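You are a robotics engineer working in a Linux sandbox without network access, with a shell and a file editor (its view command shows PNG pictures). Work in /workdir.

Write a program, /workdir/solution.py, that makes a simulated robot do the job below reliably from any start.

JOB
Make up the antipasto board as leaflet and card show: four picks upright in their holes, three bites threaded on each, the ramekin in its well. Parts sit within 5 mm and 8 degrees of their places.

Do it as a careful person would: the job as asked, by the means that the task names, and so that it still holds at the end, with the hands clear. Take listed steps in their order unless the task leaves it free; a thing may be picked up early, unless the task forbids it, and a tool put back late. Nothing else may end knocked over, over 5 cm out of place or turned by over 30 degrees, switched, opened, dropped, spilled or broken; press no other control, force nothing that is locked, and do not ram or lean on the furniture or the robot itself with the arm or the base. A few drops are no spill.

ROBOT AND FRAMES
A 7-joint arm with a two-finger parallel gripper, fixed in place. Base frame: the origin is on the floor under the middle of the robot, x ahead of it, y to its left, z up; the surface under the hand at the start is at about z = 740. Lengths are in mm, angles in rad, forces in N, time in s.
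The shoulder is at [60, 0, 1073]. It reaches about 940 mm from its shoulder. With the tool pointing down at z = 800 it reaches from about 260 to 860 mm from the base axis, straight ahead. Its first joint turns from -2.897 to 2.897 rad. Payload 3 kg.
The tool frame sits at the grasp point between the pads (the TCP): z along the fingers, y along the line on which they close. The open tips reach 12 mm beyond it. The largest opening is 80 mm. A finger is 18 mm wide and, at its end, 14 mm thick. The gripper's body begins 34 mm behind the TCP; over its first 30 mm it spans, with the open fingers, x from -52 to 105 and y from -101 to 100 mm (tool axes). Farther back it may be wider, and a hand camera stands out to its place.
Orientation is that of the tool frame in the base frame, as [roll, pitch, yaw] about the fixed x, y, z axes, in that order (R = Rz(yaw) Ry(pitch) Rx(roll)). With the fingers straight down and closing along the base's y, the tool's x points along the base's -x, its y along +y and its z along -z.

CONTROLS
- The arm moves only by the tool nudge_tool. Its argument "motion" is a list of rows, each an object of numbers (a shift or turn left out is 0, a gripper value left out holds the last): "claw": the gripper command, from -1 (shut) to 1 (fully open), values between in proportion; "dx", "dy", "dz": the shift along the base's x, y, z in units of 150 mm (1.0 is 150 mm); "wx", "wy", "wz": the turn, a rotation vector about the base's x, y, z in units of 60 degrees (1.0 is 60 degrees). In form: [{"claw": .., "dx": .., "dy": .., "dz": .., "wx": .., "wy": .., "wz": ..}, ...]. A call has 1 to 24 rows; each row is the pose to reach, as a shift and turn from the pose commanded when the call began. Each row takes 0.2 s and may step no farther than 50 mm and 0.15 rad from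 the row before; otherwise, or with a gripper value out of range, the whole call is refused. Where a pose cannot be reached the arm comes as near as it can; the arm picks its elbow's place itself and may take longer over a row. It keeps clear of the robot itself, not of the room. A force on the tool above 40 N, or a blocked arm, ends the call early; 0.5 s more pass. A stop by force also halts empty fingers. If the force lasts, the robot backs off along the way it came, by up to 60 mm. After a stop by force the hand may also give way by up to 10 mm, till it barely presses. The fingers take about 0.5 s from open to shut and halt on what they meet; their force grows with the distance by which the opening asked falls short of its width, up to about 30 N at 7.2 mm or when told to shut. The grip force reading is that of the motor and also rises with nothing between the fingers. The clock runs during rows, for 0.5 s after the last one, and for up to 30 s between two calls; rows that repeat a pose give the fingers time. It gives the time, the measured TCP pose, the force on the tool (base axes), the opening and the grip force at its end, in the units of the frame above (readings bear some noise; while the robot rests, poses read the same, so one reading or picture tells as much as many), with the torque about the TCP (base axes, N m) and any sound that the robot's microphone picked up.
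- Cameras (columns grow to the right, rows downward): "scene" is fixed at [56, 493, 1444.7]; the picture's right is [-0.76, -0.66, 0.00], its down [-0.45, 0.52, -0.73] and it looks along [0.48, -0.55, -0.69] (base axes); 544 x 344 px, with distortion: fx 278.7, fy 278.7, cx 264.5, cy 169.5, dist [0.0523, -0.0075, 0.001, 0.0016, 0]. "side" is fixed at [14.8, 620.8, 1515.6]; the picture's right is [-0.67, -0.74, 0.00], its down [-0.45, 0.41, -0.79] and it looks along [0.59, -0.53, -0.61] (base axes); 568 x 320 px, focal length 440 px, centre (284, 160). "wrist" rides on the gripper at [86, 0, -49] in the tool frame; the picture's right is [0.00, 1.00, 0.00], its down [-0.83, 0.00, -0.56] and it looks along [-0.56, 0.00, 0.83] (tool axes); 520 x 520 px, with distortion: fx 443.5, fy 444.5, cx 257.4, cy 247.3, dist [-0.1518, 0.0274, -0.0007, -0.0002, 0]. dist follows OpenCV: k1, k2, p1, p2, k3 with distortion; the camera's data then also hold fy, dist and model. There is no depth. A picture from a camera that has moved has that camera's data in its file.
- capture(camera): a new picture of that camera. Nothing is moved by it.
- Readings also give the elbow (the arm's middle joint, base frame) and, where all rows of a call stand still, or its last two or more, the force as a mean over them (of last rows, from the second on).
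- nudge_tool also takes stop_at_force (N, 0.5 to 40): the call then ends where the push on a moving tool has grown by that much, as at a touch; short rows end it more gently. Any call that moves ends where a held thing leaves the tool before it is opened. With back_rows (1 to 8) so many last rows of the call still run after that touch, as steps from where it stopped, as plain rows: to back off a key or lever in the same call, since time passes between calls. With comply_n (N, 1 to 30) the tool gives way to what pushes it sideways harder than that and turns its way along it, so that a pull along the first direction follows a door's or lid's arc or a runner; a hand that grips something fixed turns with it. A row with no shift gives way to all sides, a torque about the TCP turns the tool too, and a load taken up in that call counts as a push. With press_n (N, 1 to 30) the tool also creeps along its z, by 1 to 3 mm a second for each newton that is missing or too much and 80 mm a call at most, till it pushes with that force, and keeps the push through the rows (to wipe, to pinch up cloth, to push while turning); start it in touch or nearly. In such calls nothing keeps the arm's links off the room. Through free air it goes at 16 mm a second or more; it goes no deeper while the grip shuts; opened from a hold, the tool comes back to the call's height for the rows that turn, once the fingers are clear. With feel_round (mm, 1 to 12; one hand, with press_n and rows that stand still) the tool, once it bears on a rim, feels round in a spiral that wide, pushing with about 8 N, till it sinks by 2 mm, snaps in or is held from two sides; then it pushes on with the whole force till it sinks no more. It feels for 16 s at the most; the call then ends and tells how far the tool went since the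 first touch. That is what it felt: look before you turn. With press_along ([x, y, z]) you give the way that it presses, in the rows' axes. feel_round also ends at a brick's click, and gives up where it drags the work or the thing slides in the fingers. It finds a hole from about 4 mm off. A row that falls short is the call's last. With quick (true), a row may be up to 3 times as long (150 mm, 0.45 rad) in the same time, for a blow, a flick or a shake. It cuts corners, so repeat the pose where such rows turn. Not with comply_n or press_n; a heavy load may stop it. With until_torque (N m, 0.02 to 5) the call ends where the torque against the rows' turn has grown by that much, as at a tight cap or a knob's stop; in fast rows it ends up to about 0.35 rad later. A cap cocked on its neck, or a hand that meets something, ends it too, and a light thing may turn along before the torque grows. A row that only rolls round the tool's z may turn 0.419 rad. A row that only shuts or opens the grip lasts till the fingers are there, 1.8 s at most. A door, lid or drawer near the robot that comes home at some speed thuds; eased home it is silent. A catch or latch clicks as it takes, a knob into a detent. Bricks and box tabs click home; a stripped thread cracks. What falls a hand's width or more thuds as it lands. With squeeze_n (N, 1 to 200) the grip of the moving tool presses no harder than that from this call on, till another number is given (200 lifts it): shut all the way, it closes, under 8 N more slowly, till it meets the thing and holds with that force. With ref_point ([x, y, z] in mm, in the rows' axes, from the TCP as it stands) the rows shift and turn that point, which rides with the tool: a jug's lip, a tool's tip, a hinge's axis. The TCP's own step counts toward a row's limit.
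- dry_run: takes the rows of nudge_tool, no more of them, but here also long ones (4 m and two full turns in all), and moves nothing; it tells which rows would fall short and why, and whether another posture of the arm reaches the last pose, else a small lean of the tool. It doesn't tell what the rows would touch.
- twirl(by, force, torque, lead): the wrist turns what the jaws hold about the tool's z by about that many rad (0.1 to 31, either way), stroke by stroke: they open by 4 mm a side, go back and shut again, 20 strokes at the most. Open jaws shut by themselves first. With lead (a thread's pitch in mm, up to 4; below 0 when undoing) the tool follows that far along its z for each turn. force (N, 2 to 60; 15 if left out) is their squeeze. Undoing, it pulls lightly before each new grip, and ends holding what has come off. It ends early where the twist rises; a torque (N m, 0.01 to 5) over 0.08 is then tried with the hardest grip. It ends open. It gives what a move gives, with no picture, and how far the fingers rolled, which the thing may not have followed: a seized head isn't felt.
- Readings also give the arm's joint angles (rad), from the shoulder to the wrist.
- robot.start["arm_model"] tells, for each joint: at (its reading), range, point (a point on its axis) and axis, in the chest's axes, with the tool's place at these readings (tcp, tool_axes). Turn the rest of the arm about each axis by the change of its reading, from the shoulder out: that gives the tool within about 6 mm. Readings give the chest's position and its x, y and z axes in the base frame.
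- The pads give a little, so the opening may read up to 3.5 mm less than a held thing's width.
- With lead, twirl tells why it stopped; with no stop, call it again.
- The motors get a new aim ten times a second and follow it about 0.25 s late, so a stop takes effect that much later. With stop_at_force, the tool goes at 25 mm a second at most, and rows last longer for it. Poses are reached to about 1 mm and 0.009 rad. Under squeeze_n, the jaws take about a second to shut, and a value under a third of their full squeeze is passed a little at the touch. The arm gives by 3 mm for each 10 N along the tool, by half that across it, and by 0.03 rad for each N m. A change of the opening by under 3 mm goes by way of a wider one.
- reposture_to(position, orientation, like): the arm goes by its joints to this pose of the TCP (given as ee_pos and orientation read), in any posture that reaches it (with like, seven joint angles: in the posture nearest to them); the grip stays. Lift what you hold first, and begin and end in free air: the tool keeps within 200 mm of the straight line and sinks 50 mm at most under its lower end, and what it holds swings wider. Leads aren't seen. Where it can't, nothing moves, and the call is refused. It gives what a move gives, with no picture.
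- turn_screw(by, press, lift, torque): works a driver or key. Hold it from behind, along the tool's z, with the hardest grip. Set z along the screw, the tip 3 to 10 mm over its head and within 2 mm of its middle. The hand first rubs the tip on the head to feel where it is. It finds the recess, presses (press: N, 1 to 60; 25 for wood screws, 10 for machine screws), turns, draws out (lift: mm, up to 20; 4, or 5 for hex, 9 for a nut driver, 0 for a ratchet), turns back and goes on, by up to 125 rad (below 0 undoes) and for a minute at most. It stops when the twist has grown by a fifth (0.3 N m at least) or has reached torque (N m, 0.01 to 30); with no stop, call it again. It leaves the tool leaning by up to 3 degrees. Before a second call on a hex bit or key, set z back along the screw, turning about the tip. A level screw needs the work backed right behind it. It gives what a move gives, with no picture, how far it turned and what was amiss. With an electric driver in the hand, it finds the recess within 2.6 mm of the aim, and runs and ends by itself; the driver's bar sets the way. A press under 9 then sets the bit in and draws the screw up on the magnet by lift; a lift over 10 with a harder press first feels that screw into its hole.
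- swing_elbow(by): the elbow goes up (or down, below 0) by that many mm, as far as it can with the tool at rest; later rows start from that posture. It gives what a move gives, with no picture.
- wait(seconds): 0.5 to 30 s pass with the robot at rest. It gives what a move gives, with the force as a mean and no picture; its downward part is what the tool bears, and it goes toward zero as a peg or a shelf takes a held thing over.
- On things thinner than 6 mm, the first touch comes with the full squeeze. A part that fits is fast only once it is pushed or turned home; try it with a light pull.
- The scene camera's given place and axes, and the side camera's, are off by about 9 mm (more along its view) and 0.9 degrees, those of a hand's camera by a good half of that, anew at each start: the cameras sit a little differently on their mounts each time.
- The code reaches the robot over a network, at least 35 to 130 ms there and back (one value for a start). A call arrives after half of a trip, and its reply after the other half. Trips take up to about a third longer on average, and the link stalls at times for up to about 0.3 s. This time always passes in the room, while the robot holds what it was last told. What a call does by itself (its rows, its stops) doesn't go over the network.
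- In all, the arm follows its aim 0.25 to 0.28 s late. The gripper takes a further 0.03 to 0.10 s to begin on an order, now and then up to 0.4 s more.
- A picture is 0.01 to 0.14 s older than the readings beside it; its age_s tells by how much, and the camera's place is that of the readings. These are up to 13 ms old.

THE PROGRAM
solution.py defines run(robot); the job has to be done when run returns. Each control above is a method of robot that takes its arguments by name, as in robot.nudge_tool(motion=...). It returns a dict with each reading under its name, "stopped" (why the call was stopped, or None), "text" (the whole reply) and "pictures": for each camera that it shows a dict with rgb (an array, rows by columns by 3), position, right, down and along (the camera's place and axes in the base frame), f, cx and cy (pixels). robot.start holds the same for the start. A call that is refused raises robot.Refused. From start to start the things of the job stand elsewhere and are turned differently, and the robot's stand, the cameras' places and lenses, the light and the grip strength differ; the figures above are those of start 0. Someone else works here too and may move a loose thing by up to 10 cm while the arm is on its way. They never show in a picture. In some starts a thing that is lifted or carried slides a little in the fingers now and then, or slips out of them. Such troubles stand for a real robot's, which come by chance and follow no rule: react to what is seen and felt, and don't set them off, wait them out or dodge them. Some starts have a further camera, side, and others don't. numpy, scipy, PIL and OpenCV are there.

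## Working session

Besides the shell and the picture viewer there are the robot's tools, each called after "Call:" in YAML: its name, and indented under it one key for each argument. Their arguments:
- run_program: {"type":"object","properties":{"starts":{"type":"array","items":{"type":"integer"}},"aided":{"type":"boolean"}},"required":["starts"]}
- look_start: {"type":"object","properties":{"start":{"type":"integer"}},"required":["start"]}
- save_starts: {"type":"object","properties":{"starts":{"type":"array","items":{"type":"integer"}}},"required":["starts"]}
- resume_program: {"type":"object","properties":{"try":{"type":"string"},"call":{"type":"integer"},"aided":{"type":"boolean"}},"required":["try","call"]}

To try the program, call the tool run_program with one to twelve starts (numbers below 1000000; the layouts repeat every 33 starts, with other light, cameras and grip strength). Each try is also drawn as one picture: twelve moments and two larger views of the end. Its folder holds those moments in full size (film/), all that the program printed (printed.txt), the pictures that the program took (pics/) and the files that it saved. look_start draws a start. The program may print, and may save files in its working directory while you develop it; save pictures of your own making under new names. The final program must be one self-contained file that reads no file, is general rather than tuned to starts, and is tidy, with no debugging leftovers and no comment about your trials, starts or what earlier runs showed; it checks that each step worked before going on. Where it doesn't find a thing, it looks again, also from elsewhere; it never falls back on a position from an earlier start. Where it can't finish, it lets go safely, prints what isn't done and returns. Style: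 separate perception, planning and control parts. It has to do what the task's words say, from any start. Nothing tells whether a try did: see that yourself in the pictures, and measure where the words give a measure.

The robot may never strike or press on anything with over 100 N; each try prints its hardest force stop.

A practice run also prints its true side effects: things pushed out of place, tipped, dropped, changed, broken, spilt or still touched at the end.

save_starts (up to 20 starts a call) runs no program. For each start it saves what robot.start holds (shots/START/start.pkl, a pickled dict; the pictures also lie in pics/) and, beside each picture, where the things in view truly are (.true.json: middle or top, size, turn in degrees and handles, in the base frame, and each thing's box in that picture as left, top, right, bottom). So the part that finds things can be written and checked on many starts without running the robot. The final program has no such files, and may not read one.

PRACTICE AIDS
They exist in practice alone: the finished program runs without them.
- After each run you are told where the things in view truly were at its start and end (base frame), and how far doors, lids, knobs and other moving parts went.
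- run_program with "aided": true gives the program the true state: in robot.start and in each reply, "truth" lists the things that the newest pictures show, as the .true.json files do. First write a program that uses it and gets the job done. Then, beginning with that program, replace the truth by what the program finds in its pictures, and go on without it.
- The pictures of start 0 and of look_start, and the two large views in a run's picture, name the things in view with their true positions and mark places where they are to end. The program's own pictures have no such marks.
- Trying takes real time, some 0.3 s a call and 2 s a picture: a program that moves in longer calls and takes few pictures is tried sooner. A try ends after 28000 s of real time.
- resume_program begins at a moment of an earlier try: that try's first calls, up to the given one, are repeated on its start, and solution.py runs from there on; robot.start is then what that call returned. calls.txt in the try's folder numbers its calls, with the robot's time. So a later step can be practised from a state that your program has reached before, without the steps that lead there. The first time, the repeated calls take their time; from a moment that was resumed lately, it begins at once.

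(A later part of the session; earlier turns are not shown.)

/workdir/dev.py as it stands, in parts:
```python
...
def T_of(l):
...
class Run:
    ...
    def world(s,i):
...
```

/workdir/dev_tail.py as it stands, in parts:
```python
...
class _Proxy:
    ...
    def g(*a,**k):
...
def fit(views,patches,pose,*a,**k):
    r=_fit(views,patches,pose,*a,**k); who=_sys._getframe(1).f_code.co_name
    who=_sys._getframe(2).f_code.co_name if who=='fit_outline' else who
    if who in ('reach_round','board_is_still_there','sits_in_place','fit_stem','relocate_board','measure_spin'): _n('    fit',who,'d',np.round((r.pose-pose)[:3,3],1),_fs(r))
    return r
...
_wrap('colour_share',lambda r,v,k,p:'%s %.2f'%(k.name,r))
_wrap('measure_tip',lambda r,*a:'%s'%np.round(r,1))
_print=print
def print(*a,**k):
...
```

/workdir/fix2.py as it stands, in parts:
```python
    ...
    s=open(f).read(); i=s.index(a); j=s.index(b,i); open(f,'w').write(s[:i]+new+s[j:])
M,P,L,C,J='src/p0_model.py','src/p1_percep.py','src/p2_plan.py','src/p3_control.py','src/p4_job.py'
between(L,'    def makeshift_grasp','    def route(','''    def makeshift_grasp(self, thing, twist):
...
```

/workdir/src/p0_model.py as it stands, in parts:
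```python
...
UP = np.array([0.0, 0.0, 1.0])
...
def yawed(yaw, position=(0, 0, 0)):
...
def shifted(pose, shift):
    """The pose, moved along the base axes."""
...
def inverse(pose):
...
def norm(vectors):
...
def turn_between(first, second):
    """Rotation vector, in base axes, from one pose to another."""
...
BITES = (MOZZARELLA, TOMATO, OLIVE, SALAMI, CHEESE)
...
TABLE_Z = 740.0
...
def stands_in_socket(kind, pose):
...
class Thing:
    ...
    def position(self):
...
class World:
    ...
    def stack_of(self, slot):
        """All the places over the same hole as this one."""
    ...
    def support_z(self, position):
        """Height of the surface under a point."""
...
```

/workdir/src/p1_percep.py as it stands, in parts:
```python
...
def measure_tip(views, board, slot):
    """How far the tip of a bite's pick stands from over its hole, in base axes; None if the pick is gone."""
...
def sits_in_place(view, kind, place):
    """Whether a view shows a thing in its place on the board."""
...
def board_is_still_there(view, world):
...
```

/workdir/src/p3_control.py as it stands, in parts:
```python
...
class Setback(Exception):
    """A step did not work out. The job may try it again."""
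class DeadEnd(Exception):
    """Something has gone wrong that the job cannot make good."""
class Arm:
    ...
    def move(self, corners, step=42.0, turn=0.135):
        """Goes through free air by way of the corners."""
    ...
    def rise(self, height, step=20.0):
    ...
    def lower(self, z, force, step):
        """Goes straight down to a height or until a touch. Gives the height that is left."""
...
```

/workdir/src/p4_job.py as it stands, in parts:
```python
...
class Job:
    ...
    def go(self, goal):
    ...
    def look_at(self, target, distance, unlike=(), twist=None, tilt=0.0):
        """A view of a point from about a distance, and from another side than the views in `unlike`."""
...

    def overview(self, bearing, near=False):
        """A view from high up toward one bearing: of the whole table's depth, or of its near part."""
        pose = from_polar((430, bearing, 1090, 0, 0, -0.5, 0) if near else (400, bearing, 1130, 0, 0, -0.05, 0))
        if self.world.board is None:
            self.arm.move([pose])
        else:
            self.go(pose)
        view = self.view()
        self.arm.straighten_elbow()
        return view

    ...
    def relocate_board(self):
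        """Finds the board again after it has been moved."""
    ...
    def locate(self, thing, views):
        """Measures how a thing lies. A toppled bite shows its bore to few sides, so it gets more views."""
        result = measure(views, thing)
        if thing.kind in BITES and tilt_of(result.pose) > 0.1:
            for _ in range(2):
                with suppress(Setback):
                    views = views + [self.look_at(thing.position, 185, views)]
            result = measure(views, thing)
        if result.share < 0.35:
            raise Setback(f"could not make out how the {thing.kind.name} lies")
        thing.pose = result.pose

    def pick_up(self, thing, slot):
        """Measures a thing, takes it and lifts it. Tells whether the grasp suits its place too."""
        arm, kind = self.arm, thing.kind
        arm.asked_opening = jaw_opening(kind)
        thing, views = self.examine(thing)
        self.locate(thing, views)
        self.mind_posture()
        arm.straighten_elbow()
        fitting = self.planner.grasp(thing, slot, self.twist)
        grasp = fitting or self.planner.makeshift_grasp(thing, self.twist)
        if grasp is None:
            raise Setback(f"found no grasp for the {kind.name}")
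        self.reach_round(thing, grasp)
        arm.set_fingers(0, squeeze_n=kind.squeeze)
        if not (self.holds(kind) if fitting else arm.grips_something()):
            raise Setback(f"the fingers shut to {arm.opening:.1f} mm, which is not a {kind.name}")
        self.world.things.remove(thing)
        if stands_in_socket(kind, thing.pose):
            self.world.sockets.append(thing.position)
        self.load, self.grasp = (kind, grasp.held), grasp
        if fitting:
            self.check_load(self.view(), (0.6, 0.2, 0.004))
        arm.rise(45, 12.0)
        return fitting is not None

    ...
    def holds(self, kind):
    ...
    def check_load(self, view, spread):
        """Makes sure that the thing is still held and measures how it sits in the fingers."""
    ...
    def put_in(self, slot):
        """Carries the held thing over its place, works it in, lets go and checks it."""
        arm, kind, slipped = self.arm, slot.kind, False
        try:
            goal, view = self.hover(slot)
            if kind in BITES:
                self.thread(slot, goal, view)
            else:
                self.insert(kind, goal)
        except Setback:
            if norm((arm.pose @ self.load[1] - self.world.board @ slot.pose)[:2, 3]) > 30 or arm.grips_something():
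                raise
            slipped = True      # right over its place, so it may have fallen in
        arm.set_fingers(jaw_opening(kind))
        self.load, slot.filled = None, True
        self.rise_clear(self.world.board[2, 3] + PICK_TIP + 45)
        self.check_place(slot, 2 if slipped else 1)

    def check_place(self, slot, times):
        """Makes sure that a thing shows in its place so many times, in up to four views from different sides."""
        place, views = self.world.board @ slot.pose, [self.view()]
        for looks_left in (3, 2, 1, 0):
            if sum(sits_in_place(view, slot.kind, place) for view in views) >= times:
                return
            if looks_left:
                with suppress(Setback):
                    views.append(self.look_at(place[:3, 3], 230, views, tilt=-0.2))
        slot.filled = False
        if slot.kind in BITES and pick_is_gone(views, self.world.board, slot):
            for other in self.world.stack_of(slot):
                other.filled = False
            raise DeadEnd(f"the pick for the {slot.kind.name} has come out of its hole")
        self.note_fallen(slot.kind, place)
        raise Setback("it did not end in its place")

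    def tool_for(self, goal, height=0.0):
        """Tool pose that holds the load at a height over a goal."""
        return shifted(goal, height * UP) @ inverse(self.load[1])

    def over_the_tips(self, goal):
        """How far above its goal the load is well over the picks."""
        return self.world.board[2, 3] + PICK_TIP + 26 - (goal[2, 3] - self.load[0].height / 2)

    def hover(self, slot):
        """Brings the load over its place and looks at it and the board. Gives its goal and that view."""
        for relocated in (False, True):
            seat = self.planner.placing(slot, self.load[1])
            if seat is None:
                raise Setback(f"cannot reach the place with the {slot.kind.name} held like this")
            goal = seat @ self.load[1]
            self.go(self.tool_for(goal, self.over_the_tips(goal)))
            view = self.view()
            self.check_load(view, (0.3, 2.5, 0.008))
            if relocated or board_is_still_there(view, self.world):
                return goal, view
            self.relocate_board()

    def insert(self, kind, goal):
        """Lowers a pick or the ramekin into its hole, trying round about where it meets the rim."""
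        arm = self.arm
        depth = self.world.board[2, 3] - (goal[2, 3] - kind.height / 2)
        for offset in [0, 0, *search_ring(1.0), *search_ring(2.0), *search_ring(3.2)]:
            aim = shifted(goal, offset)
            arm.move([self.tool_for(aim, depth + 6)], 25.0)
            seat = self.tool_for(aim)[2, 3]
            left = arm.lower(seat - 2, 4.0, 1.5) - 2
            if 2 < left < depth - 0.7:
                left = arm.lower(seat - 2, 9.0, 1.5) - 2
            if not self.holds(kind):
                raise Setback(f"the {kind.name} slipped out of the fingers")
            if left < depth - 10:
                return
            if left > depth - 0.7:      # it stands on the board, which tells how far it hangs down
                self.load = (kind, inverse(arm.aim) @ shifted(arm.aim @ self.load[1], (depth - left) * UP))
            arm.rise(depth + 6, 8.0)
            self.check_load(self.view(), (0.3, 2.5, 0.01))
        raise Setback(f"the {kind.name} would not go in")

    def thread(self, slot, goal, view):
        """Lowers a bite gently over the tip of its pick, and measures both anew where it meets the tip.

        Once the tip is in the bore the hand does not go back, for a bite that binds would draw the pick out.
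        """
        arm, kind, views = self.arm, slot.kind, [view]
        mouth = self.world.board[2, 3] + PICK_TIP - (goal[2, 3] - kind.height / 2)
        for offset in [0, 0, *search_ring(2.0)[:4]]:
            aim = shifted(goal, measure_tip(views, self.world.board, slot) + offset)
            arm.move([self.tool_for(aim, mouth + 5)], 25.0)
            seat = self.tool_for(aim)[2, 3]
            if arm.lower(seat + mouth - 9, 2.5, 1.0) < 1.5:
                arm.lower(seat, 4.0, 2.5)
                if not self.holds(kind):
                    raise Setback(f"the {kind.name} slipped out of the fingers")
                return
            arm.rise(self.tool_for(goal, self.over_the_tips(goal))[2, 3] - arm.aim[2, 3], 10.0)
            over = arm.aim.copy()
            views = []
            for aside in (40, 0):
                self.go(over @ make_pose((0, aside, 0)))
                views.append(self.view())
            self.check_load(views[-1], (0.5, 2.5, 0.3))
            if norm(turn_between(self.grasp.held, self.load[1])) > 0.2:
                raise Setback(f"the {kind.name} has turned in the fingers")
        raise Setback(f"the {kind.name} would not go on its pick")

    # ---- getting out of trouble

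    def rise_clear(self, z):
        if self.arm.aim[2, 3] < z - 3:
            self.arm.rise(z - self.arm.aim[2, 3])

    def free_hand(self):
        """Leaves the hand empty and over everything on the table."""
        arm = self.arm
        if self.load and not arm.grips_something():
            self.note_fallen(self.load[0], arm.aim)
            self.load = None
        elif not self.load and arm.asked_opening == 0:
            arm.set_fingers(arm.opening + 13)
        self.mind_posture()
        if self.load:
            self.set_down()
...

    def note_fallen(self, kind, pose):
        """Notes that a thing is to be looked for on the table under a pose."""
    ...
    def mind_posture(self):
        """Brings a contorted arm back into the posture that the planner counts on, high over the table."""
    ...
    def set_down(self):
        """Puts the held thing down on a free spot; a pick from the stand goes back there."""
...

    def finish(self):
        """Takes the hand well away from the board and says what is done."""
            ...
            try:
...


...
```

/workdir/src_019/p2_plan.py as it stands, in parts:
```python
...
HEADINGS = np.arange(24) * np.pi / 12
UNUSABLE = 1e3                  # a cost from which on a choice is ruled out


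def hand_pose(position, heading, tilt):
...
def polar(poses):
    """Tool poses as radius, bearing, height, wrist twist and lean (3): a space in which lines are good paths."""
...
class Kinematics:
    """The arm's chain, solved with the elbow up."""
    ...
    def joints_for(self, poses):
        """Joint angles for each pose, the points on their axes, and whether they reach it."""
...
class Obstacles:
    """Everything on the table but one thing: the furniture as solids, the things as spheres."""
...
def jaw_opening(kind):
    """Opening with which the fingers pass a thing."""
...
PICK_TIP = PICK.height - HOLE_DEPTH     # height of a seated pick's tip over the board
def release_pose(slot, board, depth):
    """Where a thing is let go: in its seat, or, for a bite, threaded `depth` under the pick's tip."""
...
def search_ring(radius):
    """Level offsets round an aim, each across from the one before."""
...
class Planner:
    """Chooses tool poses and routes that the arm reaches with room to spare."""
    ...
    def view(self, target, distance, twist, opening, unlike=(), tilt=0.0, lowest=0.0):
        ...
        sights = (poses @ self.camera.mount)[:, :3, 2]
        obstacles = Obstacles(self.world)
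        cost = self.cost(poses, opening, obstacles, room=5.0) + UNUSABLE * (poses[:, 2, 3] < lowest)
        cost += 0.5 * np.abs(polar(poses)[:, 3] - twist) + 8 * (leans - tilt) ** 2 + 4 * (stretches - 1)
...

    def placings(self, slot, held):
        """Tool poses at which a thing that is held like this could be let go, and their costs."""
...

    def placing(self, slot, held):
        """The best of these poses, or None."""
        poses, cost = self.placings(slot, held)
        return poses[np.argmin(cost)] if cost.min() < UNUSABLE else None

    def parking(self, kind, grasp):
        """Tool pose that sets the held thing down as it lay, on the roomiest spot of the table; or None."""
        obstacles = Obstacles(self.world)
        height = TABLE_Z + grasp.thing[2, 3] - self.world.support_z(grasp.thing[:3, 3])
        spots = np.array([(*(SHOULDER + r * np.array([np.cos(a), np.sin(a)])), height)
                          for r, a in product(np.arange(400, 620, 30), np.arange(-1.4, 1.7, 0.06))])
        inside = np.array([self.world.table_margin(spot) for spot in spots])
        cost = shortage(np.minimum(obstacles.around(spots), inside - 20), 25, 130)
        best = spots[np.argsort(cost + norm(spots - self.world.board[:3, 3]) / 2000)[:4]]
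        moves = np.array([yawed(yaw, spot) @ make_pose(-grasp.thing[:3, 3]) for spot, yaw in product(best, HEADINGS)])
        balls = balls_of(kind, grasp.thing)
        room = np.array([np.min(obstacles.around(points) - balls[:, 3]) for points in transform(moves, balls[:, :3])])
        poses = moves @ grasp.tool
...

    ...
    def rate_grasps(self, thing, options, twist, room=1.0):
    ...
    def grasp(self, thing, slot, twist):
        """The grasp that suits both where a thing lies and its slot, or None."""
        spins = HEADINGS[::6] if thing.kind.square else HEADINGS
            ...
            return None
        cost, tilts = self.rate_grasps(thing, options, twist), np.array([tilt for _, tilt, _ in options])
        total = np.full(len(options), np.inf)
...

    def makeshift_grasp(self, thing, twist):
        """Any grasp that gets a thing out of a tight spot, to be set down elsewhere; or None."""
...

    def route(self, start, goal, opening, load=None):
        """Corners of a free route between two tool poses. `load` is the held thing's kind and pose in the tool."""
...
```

```bash
cd /workdir; python3 - <<'E'
p='src/p2_plan.py'; s=open(p).read()
old=s[s.index('    def placings(self'):s.index('    def parking(')]
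new='''    def placing(self, slot, held):
        """The best tool pose at which a thing that is held like this can be let go, and its cost."""
        spins = HEADINGS[::6] if slot.kind.square else HEADINGS
        depths = (26.0, 17.0) if slot.kind in BITES else (0.0,)
        seats = [release_pose(slot, self.world.board, depth) @ yawed(spin) for depth, spin in product(depths, spins)]
        poses = np.array(seats) @ inverse(held)
        cost = self.cost(poses, jaw_opening(slot.kind), Obstacles(self.world), (2.0, 20.0, 45.0))
        cost += np.repeat([(depths[0] - depth) / 6 for depth in depths], len(spins))
        cost += 0.25 * np.abs(polar(poses)[:, 3])
        return poses[np.argmin(cost)], cost.min()

    def over_the_tips(self, tool, kind, held):
        """A tool pose raised so far that the held thing hangs well over the picks."""
        bottom = (tool @ held)[2, 3] - kind.height / 2
        return shifted(tool, (self.world.board[2, 3] + PICK_TIP + 26 - bottom) * UP)

'''
s=s.replace(old,new)
old=s[s.index('        cost, tilts = self.rate_grasps(thing, options, twist), np.array'):s.index('    def makeshift_grasp(')]
new='''        cost, placings = self.rate_grasps(thing, options, twist), {}
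        best, least = None, UNUSABLE
        for index in np.argsort(cost):
            grasp, tilt, _ = options[index]
            if cost[index] >= least:
                break
            if tilt not in placings:
                placings[tilt] = self.placing(slot, grasp.held)
            seat, seat_cost = placings[tilt]
            if cost[index] + seat_cost < least and self.can_carry(thing, grasp, seat):
                best, least = grasp, cost[index] + seat_cost
        return best

    def can_carry(self, thing, grasp, seat):
        load = (thing.kind, grasp.held)
        start, goal = shifted(grasp.tool, LIFT * UP), self.over_the_tips(seat, *load)
        return self.route(start, goal, thing.kind.width, load, but=thing) is not None

'''
s=s.replace(old,new)
s=s.replace('''    def route(self, start, goal, opening, load=None):''','''    def route(self, start, goal, opening, load=None, but=None):''')
s=s.replace('''        obstacles = Obstacles(self.world)
        best = (-np.inf, None)''','''        obstacles = Obstacles(self.world, but)
        best = (-np.inf, None)''')
s=s.replace('''UNUSABLE = 1e3                  # a cost from which on a choice is ruled out
''','''UNUSABLE = 1e3                  # a cost from which on a choice is ruled out
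LIFT = 45.0                     # how far a thing goes straight up when it is taken
''')
s=s.replace('''"""The grasp that suits both where a thing lies and its slot, or None."""''','''"""The grasp that suits where a thing lies, its slot and the way between them; or None."""''')
open(p,'w').write(s)

p='src/p4_job.py'; s=open(p).read()
s=s.replace("arm.rise(45, 12.0)","arm.rise(LIFT, 12.0)")
s=s.replace('''            goal, view = self.hover(slot)
            if kind in BITES:
                self.thread(slot, goal, view)
''','''            goal = self.hover(slot)
            if kind in BITES:
                self.thread(slot, goal)
''')
old=s[s.index('    def check_place('):s.index('    def insert(')]
new='''    def check_place(self, slot, times):
        """Makes sure that a thing shows in its place so many times, in up to four views from different sides."""
        place, views = self.world.board @ slot.pose, [self.view()]
        for looks_left in (3, 2, 1, 0):
            if sum(sits_in_place(view, slot.kind, place) for view in views) >= times:
                return
            if looks_left:
                views = self.add_view(views, place[:3, 3], 230, -0.2)
        slot.filled = False
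        self.note_fallen(slot.kind, place)
        if slot.kind in BITES:
            self.check_pick(slot, views)
        raise Setback("it did not end in its place")

    def check_pick(self, slot, views):
        """Measures how the pick of a bite leans in its hole, as it may after a touch."""
        slot.lean = measure_tip(views, self.world.board, slot)
        if slot.lean is None:
            for other in self.world.stack_of(slot):
                other.filled = False
            raise DeadEnd(f"the pick for the {slot.kind.name} has come out of its hole")

    def tool_for(self, goal, height=0.0):
        """Tool pose that holds the load at a height over a goal."""
        return shifted(goal, height * UP) @ inverse(self.load[1])

    def hover(self, slot):
        """Brings the load over its place and looks at it and the board. Gives the pose to let go of it in."""
        for relocated in (False, True):
            seat, cost = self.planner.placing(slot, self.load[1])
            if cost >= UNUSABLE:
                raise Setback(f"cannot reach the place with the {slot.kind.name} held like this")
            goal = seat @ self.load[1]
            self.go(self.planner.over_the_tips(seat, *self.load))
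            view = self.view()
            self.check_load(view, (0.3, 2.5, 0.008))
            if relocated or board_is_still_there(view, self.world):
                return goal
            self.relocate_board()

'''
s=s.replace(old,new)
old=s[s.index('    def thread('):s.index('    # ---- getting out of trouble')]
new='''    def thread(self, slot, goal):
        """Lowers a bite gently over the tip of its pick, and measures both anew where it meets the tip.

        Once the tip is in the bore the hand does not go back, for a bite that binds would draw the pick out.
        """
        arm, kind = self.arm, slot.kind
        mouth = self.world.board[2, 3] + PICK_TIP - (goal[2, 3] - kind.height / 2)
        for offset in [0, 0, *search_ring(2.0)[:4]]:
            aim = shifted(goal, slot.lean + offset)
            arm.move([self.tool_for(aim, mouth + 5)], 25.0)
            seat = self.tool_for(aim)[2, 3]
            if arm.lower(seat + mouth - 9, 2.5, 1.0) < 1.5:
                if norm(slot.lean) > 1.5:
                    arm.move([shifted(arm.aim, -slot.lean)], 2.0)       # stands the pick upright again
                arm.lower(seat, 4.0, 2.5)
                if not self.holds(kind):
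                    raise Setback(f"the {kind.name} slipped out of the fingers")
                return
            over, views = self.planner.over_the_tips(arm.aim, *self.load), []
            arm.move([over], 10.0)
            for _ in range(2):
                views = self.add_view(views, (self.world.board @ slot.pose)[:3, 3], 230, -0.2)
            self.check_pick(slot, views + [self.view()] * (not views))
            self.go(over)
            self.check_load(self.view(), (0.5, 2.5, 0.3))
            if norm(turn_between(self.grasp.held, self.load[1])) > 0.2:
                raise Setback(f"the {kind.name} has turned in the fingers")
        raise Setback(f"the {kind.name} would not go on its pick")

'''
s=s.replace(old,new)
s=s.replace('''    def overview(self, bearing, near=False):''','''    def add_view(self, views, target, distance, tilt=0.0):
        """The views and one more from another side, or from where the hand is if there is no way there."""
        try:
            return views + [self.look_at(target, distance, views, tilt=tilt)]
        except Setback:
            return views + [self.view()]

    def overview(self, bearing, near=False):''')
s=s.replace("self.check_pick(slot, views + [self.view()] * (not views))","self.check_pick(slot, views)")
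s=s.replace('''                with suppress(Setback):
                    views = views + [self.look_at(thing.position, 185, views)]
''','''                views = self.add_view(views, thing.position, 185)
''')
print(s[s.index('    def free_hand('):s.index('    def finish(')])
open(p,'w').write(s)
E
```

```text
    def free_hand(self):
        """Leaves the hand empty and over everything on the table."""
        arm = self.arm
        if self.load and not arm.grips_something():
            self.note_fallen(self.load[0], arm.aim)
            self.load = None
        elif not self.load and arm.asked_opening == 0:
            arm.set_fingers(arm.opening + 13)
        self.mind_posture()
        if self.load:
            self.set_down()
        self.rise_clear(TABLE_Z + 180)

    def note_fallen(self, kind, pose):
        """Notes that a thing is to be looked for on the table under a pose."""
        self.world.things.append(Thing(kind, make_pose((*pose[:2, 3], TABLE_Z + kind.height / 2)), missed=1))

    def mind_posture(self):
        """Brings a contorted arm back into the posture that the planner counts on, high over the table."""
        if not self.arm.is_contorted:
            return
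        rest = from_polar((530, polar(self.arm.aim)[1], TABLE_Z + 360, 0, 0, 0, 0))
        with suppress(Setback):
            self.rise_clear(TABLE_Z + 260)
        with suppress(Setback):
            self.go(rest)
        self.arm.reposture(rest, self.planner.kinematics.joints_for(rest[None])[0][0])

    def set_down(self):
        """Puts the held thing down on a free spot; a pick from the stand goes back there."""
        arm, (kind, held) = self.arm, self.load
        self.rise_clear(TABLE_Z + 180 + held[2, 3] + kind.height / 2)
        spot = None if stands_in_socket(kind, self.grasp.thing) else self.planner.parking(kind, self.grasp)
        spot = self.grasp.thing @ inverse(held) if spot is None else spot
        self.go(shifted(spot, 30 * UP))
        arm.lower(spot[2, 3] - 1, 3.0, 2.0)
        arm.set_fingers(jaw_opening(kind))
        self.world.things.append(Thing(kind, arm.pose @ held))
        self.load = None
```

```bash
cd /workdir; python3 - <<'E'
p='src/p4_job.py'; s=open(p).read()
s=s.replace('''        self.mind_posture()
        if self.load:
            self.set_down()
        self.rise_clear(TABLE_Z + 180)
''','''        try:
            if self.load:
                self.set_down()
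        finally:
            self.mind_posture()
        self.rise_clear(TABLE_Z + 180)
''')
old=s[s.index('    def set_down('):s.index('        self.go(shifted(spot, 30 * UP))')]
new='''    def set_down(self):
        """Puts the held thing down on a free spot, or else back where it came from, as it does a standing pick."""
        arm, (kind, held) = self.arm, self.load
        if self.world.support_z((arm.aim @ held)[:3, 3]) == self.world.board[2, 3]:
            self.rise_clear(self.planner.over_the_tips(arm.aim, kind, held)[2, 3])
        spot = None if stands_in_socket(kind, self.grasp.thing) else self.planner.parking(kind, self.grasp)
        if spot is None or self.planner.route(arm.aim, shifted(spot, 30 * UP), arm.span, self.load) is None:
            spot = self.grasp.thing @ inverse(held)
'''
s=s.replace(old,new)
open(p,'w').write(s)
E
sed -i "s/'sits_in_place','fit_stem'/'sits_in_place','measure_tip'/; s/_wrap('measure_tip',lambda r,\*a:'%s'%np.round(r,1))/_wrap('measure_tip',lambda r,*a:'%s'%(None if r is None else np.round(r,1)))/" dev_tail.py; grep -n "placings\|placing(" src/*.py; awk 'length>120{print FILENAME": "FNR}' src/*.py
cat > t_g.py <<'E'
from dev import *
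for run,idxs in (('020_start77',(11,35,53,108,155)),('019_start72',(100,)),('015_start39',(100,))):
    R=Run(run); K=Kinematics(R.S)
    for i in idxs:
        w=R.world(i); l=R.L[i]
        th=min(w.things,key=lambda t:norm(t.position[:2]-l['p'][:2])); sl=[s for s in w.slots if not s.filled and s.kind is th.kind][0]
        P=Planner(K,R.cam,w); t0=time.time(); g=P.grasp(th,sl,polar(T_of(R.L[i-1]))[3])
        print(run,i,l['tag'][:12],th.kind.name,'%.1fs'%(time.time()-t0),None if g is None else (polar(g.tool),K.joints_for(g.tool[None])[0][0]),'was',polar(T_of(l))[3:])
E
python3 t_g.py
```

```text
src/p2_plan.py:276:    def placing(self, slot, held):
src/p2_plan.py:343:        cost, placings = self.rate_grasps(thing, options, twist), {}
src/p2_plan.py:349:            if tilt not in placings:
src/p2_plan.py:350:                placings[tilt] = self.placing(slot, grasp.held)
src/p2_plan.py:351:            seat, seat_cost = placings[tilt]
src/p4_job.py:320:            seat, cost = self.planner.placing(slot, self.load[1])
020_start77 11 reach_round< pick 1.1s (array([741.75,   0.48, 850.91,  -1.56,  -0.  ,  -0.18,   0.  ]), array([ 0.51,  0.87,  0.  ,  1.31, -0.21,  0.97, -1.4 ])) was [-1.56 -0.   -0.17  0.  ]
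020_start77 35 reach_round< mozzarella 0.6s (array([715.63,  -0.25, 760.55,   0.42,  -0.17,  -0.05,   0.  ]), array([-0.27,  0.94,  0.  ,  1.46,  0.27,  0.74,  0.19])) was [ 0.42 -0.17 -0.05  0.  ]
020_start77 53 look_at<exam salami 0.5s (array([627.77,  -0.14, 764.  ,  -0.14,   0.  ,   0.  ,   0.  ]), array([-0.14,  0.72,  0.  ,  1.88,  0.  ,  0.54, -0.14])) was [-1.48  0.   -0.01 -0.  ]
020_start77 108 reach_round< olive 0.5s (array([412.49,  -0.51, 756.19,  -0.31,   0.  ,  -0.31,   0.  ]), array([-0.49,  0.43,  0.  ,  2.44, -0.16,  0.59, -0.15])) was [-0.31  0.   -0.31 -0.  ]
020_start77 155 reach_round< olive 1.6s None was [-2.6  -0.   -0.55  0.  ]
019_start72 100 reach_round< olive 0.3s (array([800.66,   0.72, 756.4 ,   0.2 ,  -0.  ,   0.36,   0.  ]), array([ 0.72,  1.11,  0.  ,  1.25, -0.17,  0.43,  0.34])) was [0.2  0.   0.36 0.  ]
015_start39 100 reach_round< olive 0.2s (array([800.96,   0.72, 756.45,   0.19,   0.  ,   0.37,  -0.  ]), array([ 0.72,  1.11,  0.  ,  1.26, -0.17,  0.41,  0.34])) was [ 0.19 -0.    0.37 -0.  ]
```

```bash
cd /workdir && ls && wc -l src/*.py && cat build.sh && cat test_tail.py && cat dev_tail.py
```

```text
__pycache__
build.sh
cal14_cam.npy
cal14_ee.npy
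camtools.py
card.py
col.py
dev.py
dev_tail.py
exp1.py
exp2.py
exp3.py
exp4.py
exp5.py
exp6.py
fix2.py
held.py
kin_test.py
lib0.py
mine.py
mine2.py
mine3.py
mont.py
mos.py
o0.txt
o1.txt
pics
runs
sh.py
sh2.py
shots
solution.py
src
src_019
src_bak_2207
start0
t1.py
t10.py
t11.py
t12.py
t13.py
t14.py
t15.py
t16.py
t17.py
t18.py
t19.py
t2.py
t20.py
t21.py
t22.py
t23.py
t24.py
t25.py
t26.py
t3.py
t4.py
t5.py
t6.py
t65.py
t65b.py
t7.py
t8.py
t9.py
t_b.py
t_g.py
t_k.py
t_l.py
t_lean.py
t_p.py
t_p2.py
t_tilt.py
t_tilt2.py
t_v.py
test_tail.py
test_tail2.py
tidy1.py
tilt_cases0.pkl
tilt_cases1.pkl
tr.sh
trace.txt
v
vw.py
  272 src/p0_model.py
  647 src/p1_percep.py
  412 src/p2_plan.py
  123 src/p3_control.py
  451 src/p4_job.py
 1905 total
#!/bin/bash
cd /workdir; cat src/p*.py > solution.py; [ "$1" = dev ] && cat dev_tail.py >> solution.py; python3 -m py_compile solution.py && wc -l solution.py

_rng=np.random.default_rng(5)
_locate=Job.locate; _put=Job.put_in; _done=set()
def _locate2(self,thing,views):
    _locate(self,thing,views)
    if self.mode==0 and thing.kind in BITES and thing.failures<2 and thing.kind.name not in _done:
        _done.add(thing.kind.name)
        a=_rng.uniform(0,6.28); t=np.radians(_rng.uniform(13,22))
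        thing.pose=thing.pose@make_pose(turn=(t*np.cos(a),t*np.sin(a),0)); print('TEST tilt',thing.kind.name,round(np.degrees(t)))
def _put2(self,slot):
    if self.mode==1 and slot.kind in (TOMATO,MOZZARELLA) and slot.label not in _done:
        _done.add(slot.label)
        spot=self.planner.parking(slot.kind,self.grasp)
        self.rise_clear(950)
        self.go(shifted(spot,25*UP)@make_pose(turn=(0,_rng.choice([-0.7,0.7]),0)))
        self.arm.set_fingers(jaw_opening(slot.kind)); self.note_fallen(slot.kind,self.arm.aim); self.load=None
        raise Setback('TEST drop')
    _put(self,slot)
_init=Job.__init__
def _init2(self,robot):
    _init(self,robot); self.mode=int(abs(robot.start['ee_pos'][0])*10)%2; print('TEST mode',self.mode)
Job.locate=_locate2; Job.put_in=_put2; Job.__init__=_init2


import pickle as _pk, sys as _sys, traceback as _tb, time as _tm
_run=run; _LOG=[]; _NOTE=open('trace.txt','w')
def _n(*a):
    print(*a,file=_NOTE); _NOTE.flush()
def _tag():
    f=_sys._getframe(2); names=[]; extra={}
    while f:
        if type(f.f_locals.get('self')).__name__=='Job' and 'searches' in vars(f.f_locals['self']):
            names.append(f.f_code.co_name); job=f.f_locals['self']
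            for k in ('slot','thing'):
                o=f.f_locals.get(k)
                if o is not None and k not in extra and hasattr(o,'kind'): extra[k]=(getattr(o,'label',''),o.kind.name,o.pose.copy())
            extra['load']=job.load and (job.load[0].name,job.load[1].copy()); extra['mount']=job.camera.mount.copy(); extra['board']=job.world.board
            extra['filled']=[s.filled for s in job.world.slots]; extra['prep']=job.world.prep; extra['panels']=job.world.panels; extra['table']=job.world.table
            extra['things']=[(t.kind.name,t.pose.copy(),t.missed) for t in job.world.things]
        f=f.f_back
    return '<'.join(n for n in names if n not in ('run','fill','view')),extra
class _Proxy:
    def __init__(s,r): s._r=r; s.start=r.start; s.Refused=r.Refused; s.last=r.start; s.n=0; s.pics=0
    def __getattr__(s,name):
        def call(**kw):
            r=getattr(s._r,name)(**kw); s.n+=1; tag,extra=_tag()
            if name=='capture':
                s.pics+=1; pic=dict(r['pictures'][kw['camera']]); pic['png']=cv2.imencode('.png',pic.pop('rgb'))[1]
                last={k:v for k,v in s.last.items() if k not in('pictures','truth','text')}
                _LOG.append(dict(tag=tag,n=s.n,cam=kw['camera'],pic=pic,p=np.array(last['ee_pos']),R=Rotation.from_euler('xyz',last['orientation']).as_matrix(),truth=r.get('truth'),last=last,**extra))
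                nm=extra.get('load') and extra['load'][0]
                tr=[t for t in r.get('truth') or [] if nm and nm in t['name'] and 'board' not in t['name'] and (nm!='olive' or 'ramekin' not in t['name'])]
                msg=''
                if tr:
                    T=make_pose(last['ee_pos'],Rotation.from_euler('xyz',last['orientation']).as_rotvec()); t=min(tr,key=lambda t:norm(t['centre']-(T@extra['load'][1])[:3,3]))
                    msg='TRUE held %s tilt %s'%(np.round(transform(inverse(T),np.array([t['centre']]))[0],1),t['tilt'])
                _n(s.n,'pic',len(_LOG)-1,tag,msg)
            else:
                s.last=r; k={a:b for a,b in kw.items() if a!='motion'}
                _n(s.n,'t%.0f'%r['time_s'],name[:5],len(kw.get('motion',[])),k or '',tag,r['ee_pos'],'op',r['opening'],'F',r['wrist_force'],'q',np.round(r['joint angles'],1).tolist(),('STOP '+str(r['stopped'])[:70]) if r['stopped'] else '', 'SOUND '+str(r['sound']) if r.get('sound') else '')
                if s.n==1: _n('keys',list(r.keys()))
                for w in ('thud','click','crack','sound','heard'):
                    if w in r['text']: _n('HEARD',r['text'][max(0,r['text'].index(w)-60):][:160].replace('\n',' ')); break
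            return r
        return call
def _wrap(name,show):
    f=globals()[name]
    def g(*a,**k):
        r=f(*a,**k); _n('   ',name,show(r,*a,**k)); return r
    globals()[name]=g
_fs=lambda r:'%s tilt %.0f share %.2f/%d'%(np.round(r.pose[:3,3],1),np.degrees(tilt_of(r.pose)),r.share,r.tried)
_fit=fit
def fit(views,patches,pose,*a,**k):
    r=_fit(views,patches,pose,*a,**k); who=_sys._getframe(1).f_code.co_name
    who=_sys._getframe(2).f_code.co_name if who=='fit_outline' else who
    if who in ('reach_round','board_is_still_there','sits_in_place','measure_tip','relocate_board','measure_spin'): _n('    fit',who,'d',np.round((r.pose-pose)[:3,3],1),_fs(r))
    return r
_wrap('measure',lambda r,v,t,*a:t.kind.name+' '+_fs(r))
_wrap('calibrate',lambda r,v,o,b:'%s mount %s'%(None if r is None else np.round(r[:3,3],1),np.round(v[0].camera.mount[:3,3],1)))
_wrap('measure_held',lambda r,v,k,h,*a:'%s was %s now %s turn %s share %.2f/%d'%(k.name,np.round(h[:3,3],1),np.round((inverse(v.tool)@r.pose)[:3,3],1),np.round(np.degrees(turn_between(h,inverse(v.tool)@r.pose)),1),r.share,r.tried))
_wrap('colour_share',lambda r,v,k,p:'%s %.2f'%(k.name,r))
_wrap('measure_tip',lambda r,*a:'%s'%(None if r is None else np.round(r,1)))
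_print=print
def print(*a,**k):
    _print(*a,**k)
    if 'file' not in k: _n('PRINT',*a)
def run(robot):
    t0=_tm.time(); p=_Proxy(robot)
    try: _run(p)
    except Exception: print(_tb.format_exc()[-900:])
    finally:
        _n('real %.0f s'%(_tm.time()-t0))
        if 'truth' in robot.start: _LOG.insert(len(_LOG),dict(cam='start',truth=robot.start['truth']))
        _pk.dump(_LOG,open('log.pkl','wb')); _pk.dump({k:v for k,v in robot.start.items()},open('start.pkl','wb'))
```

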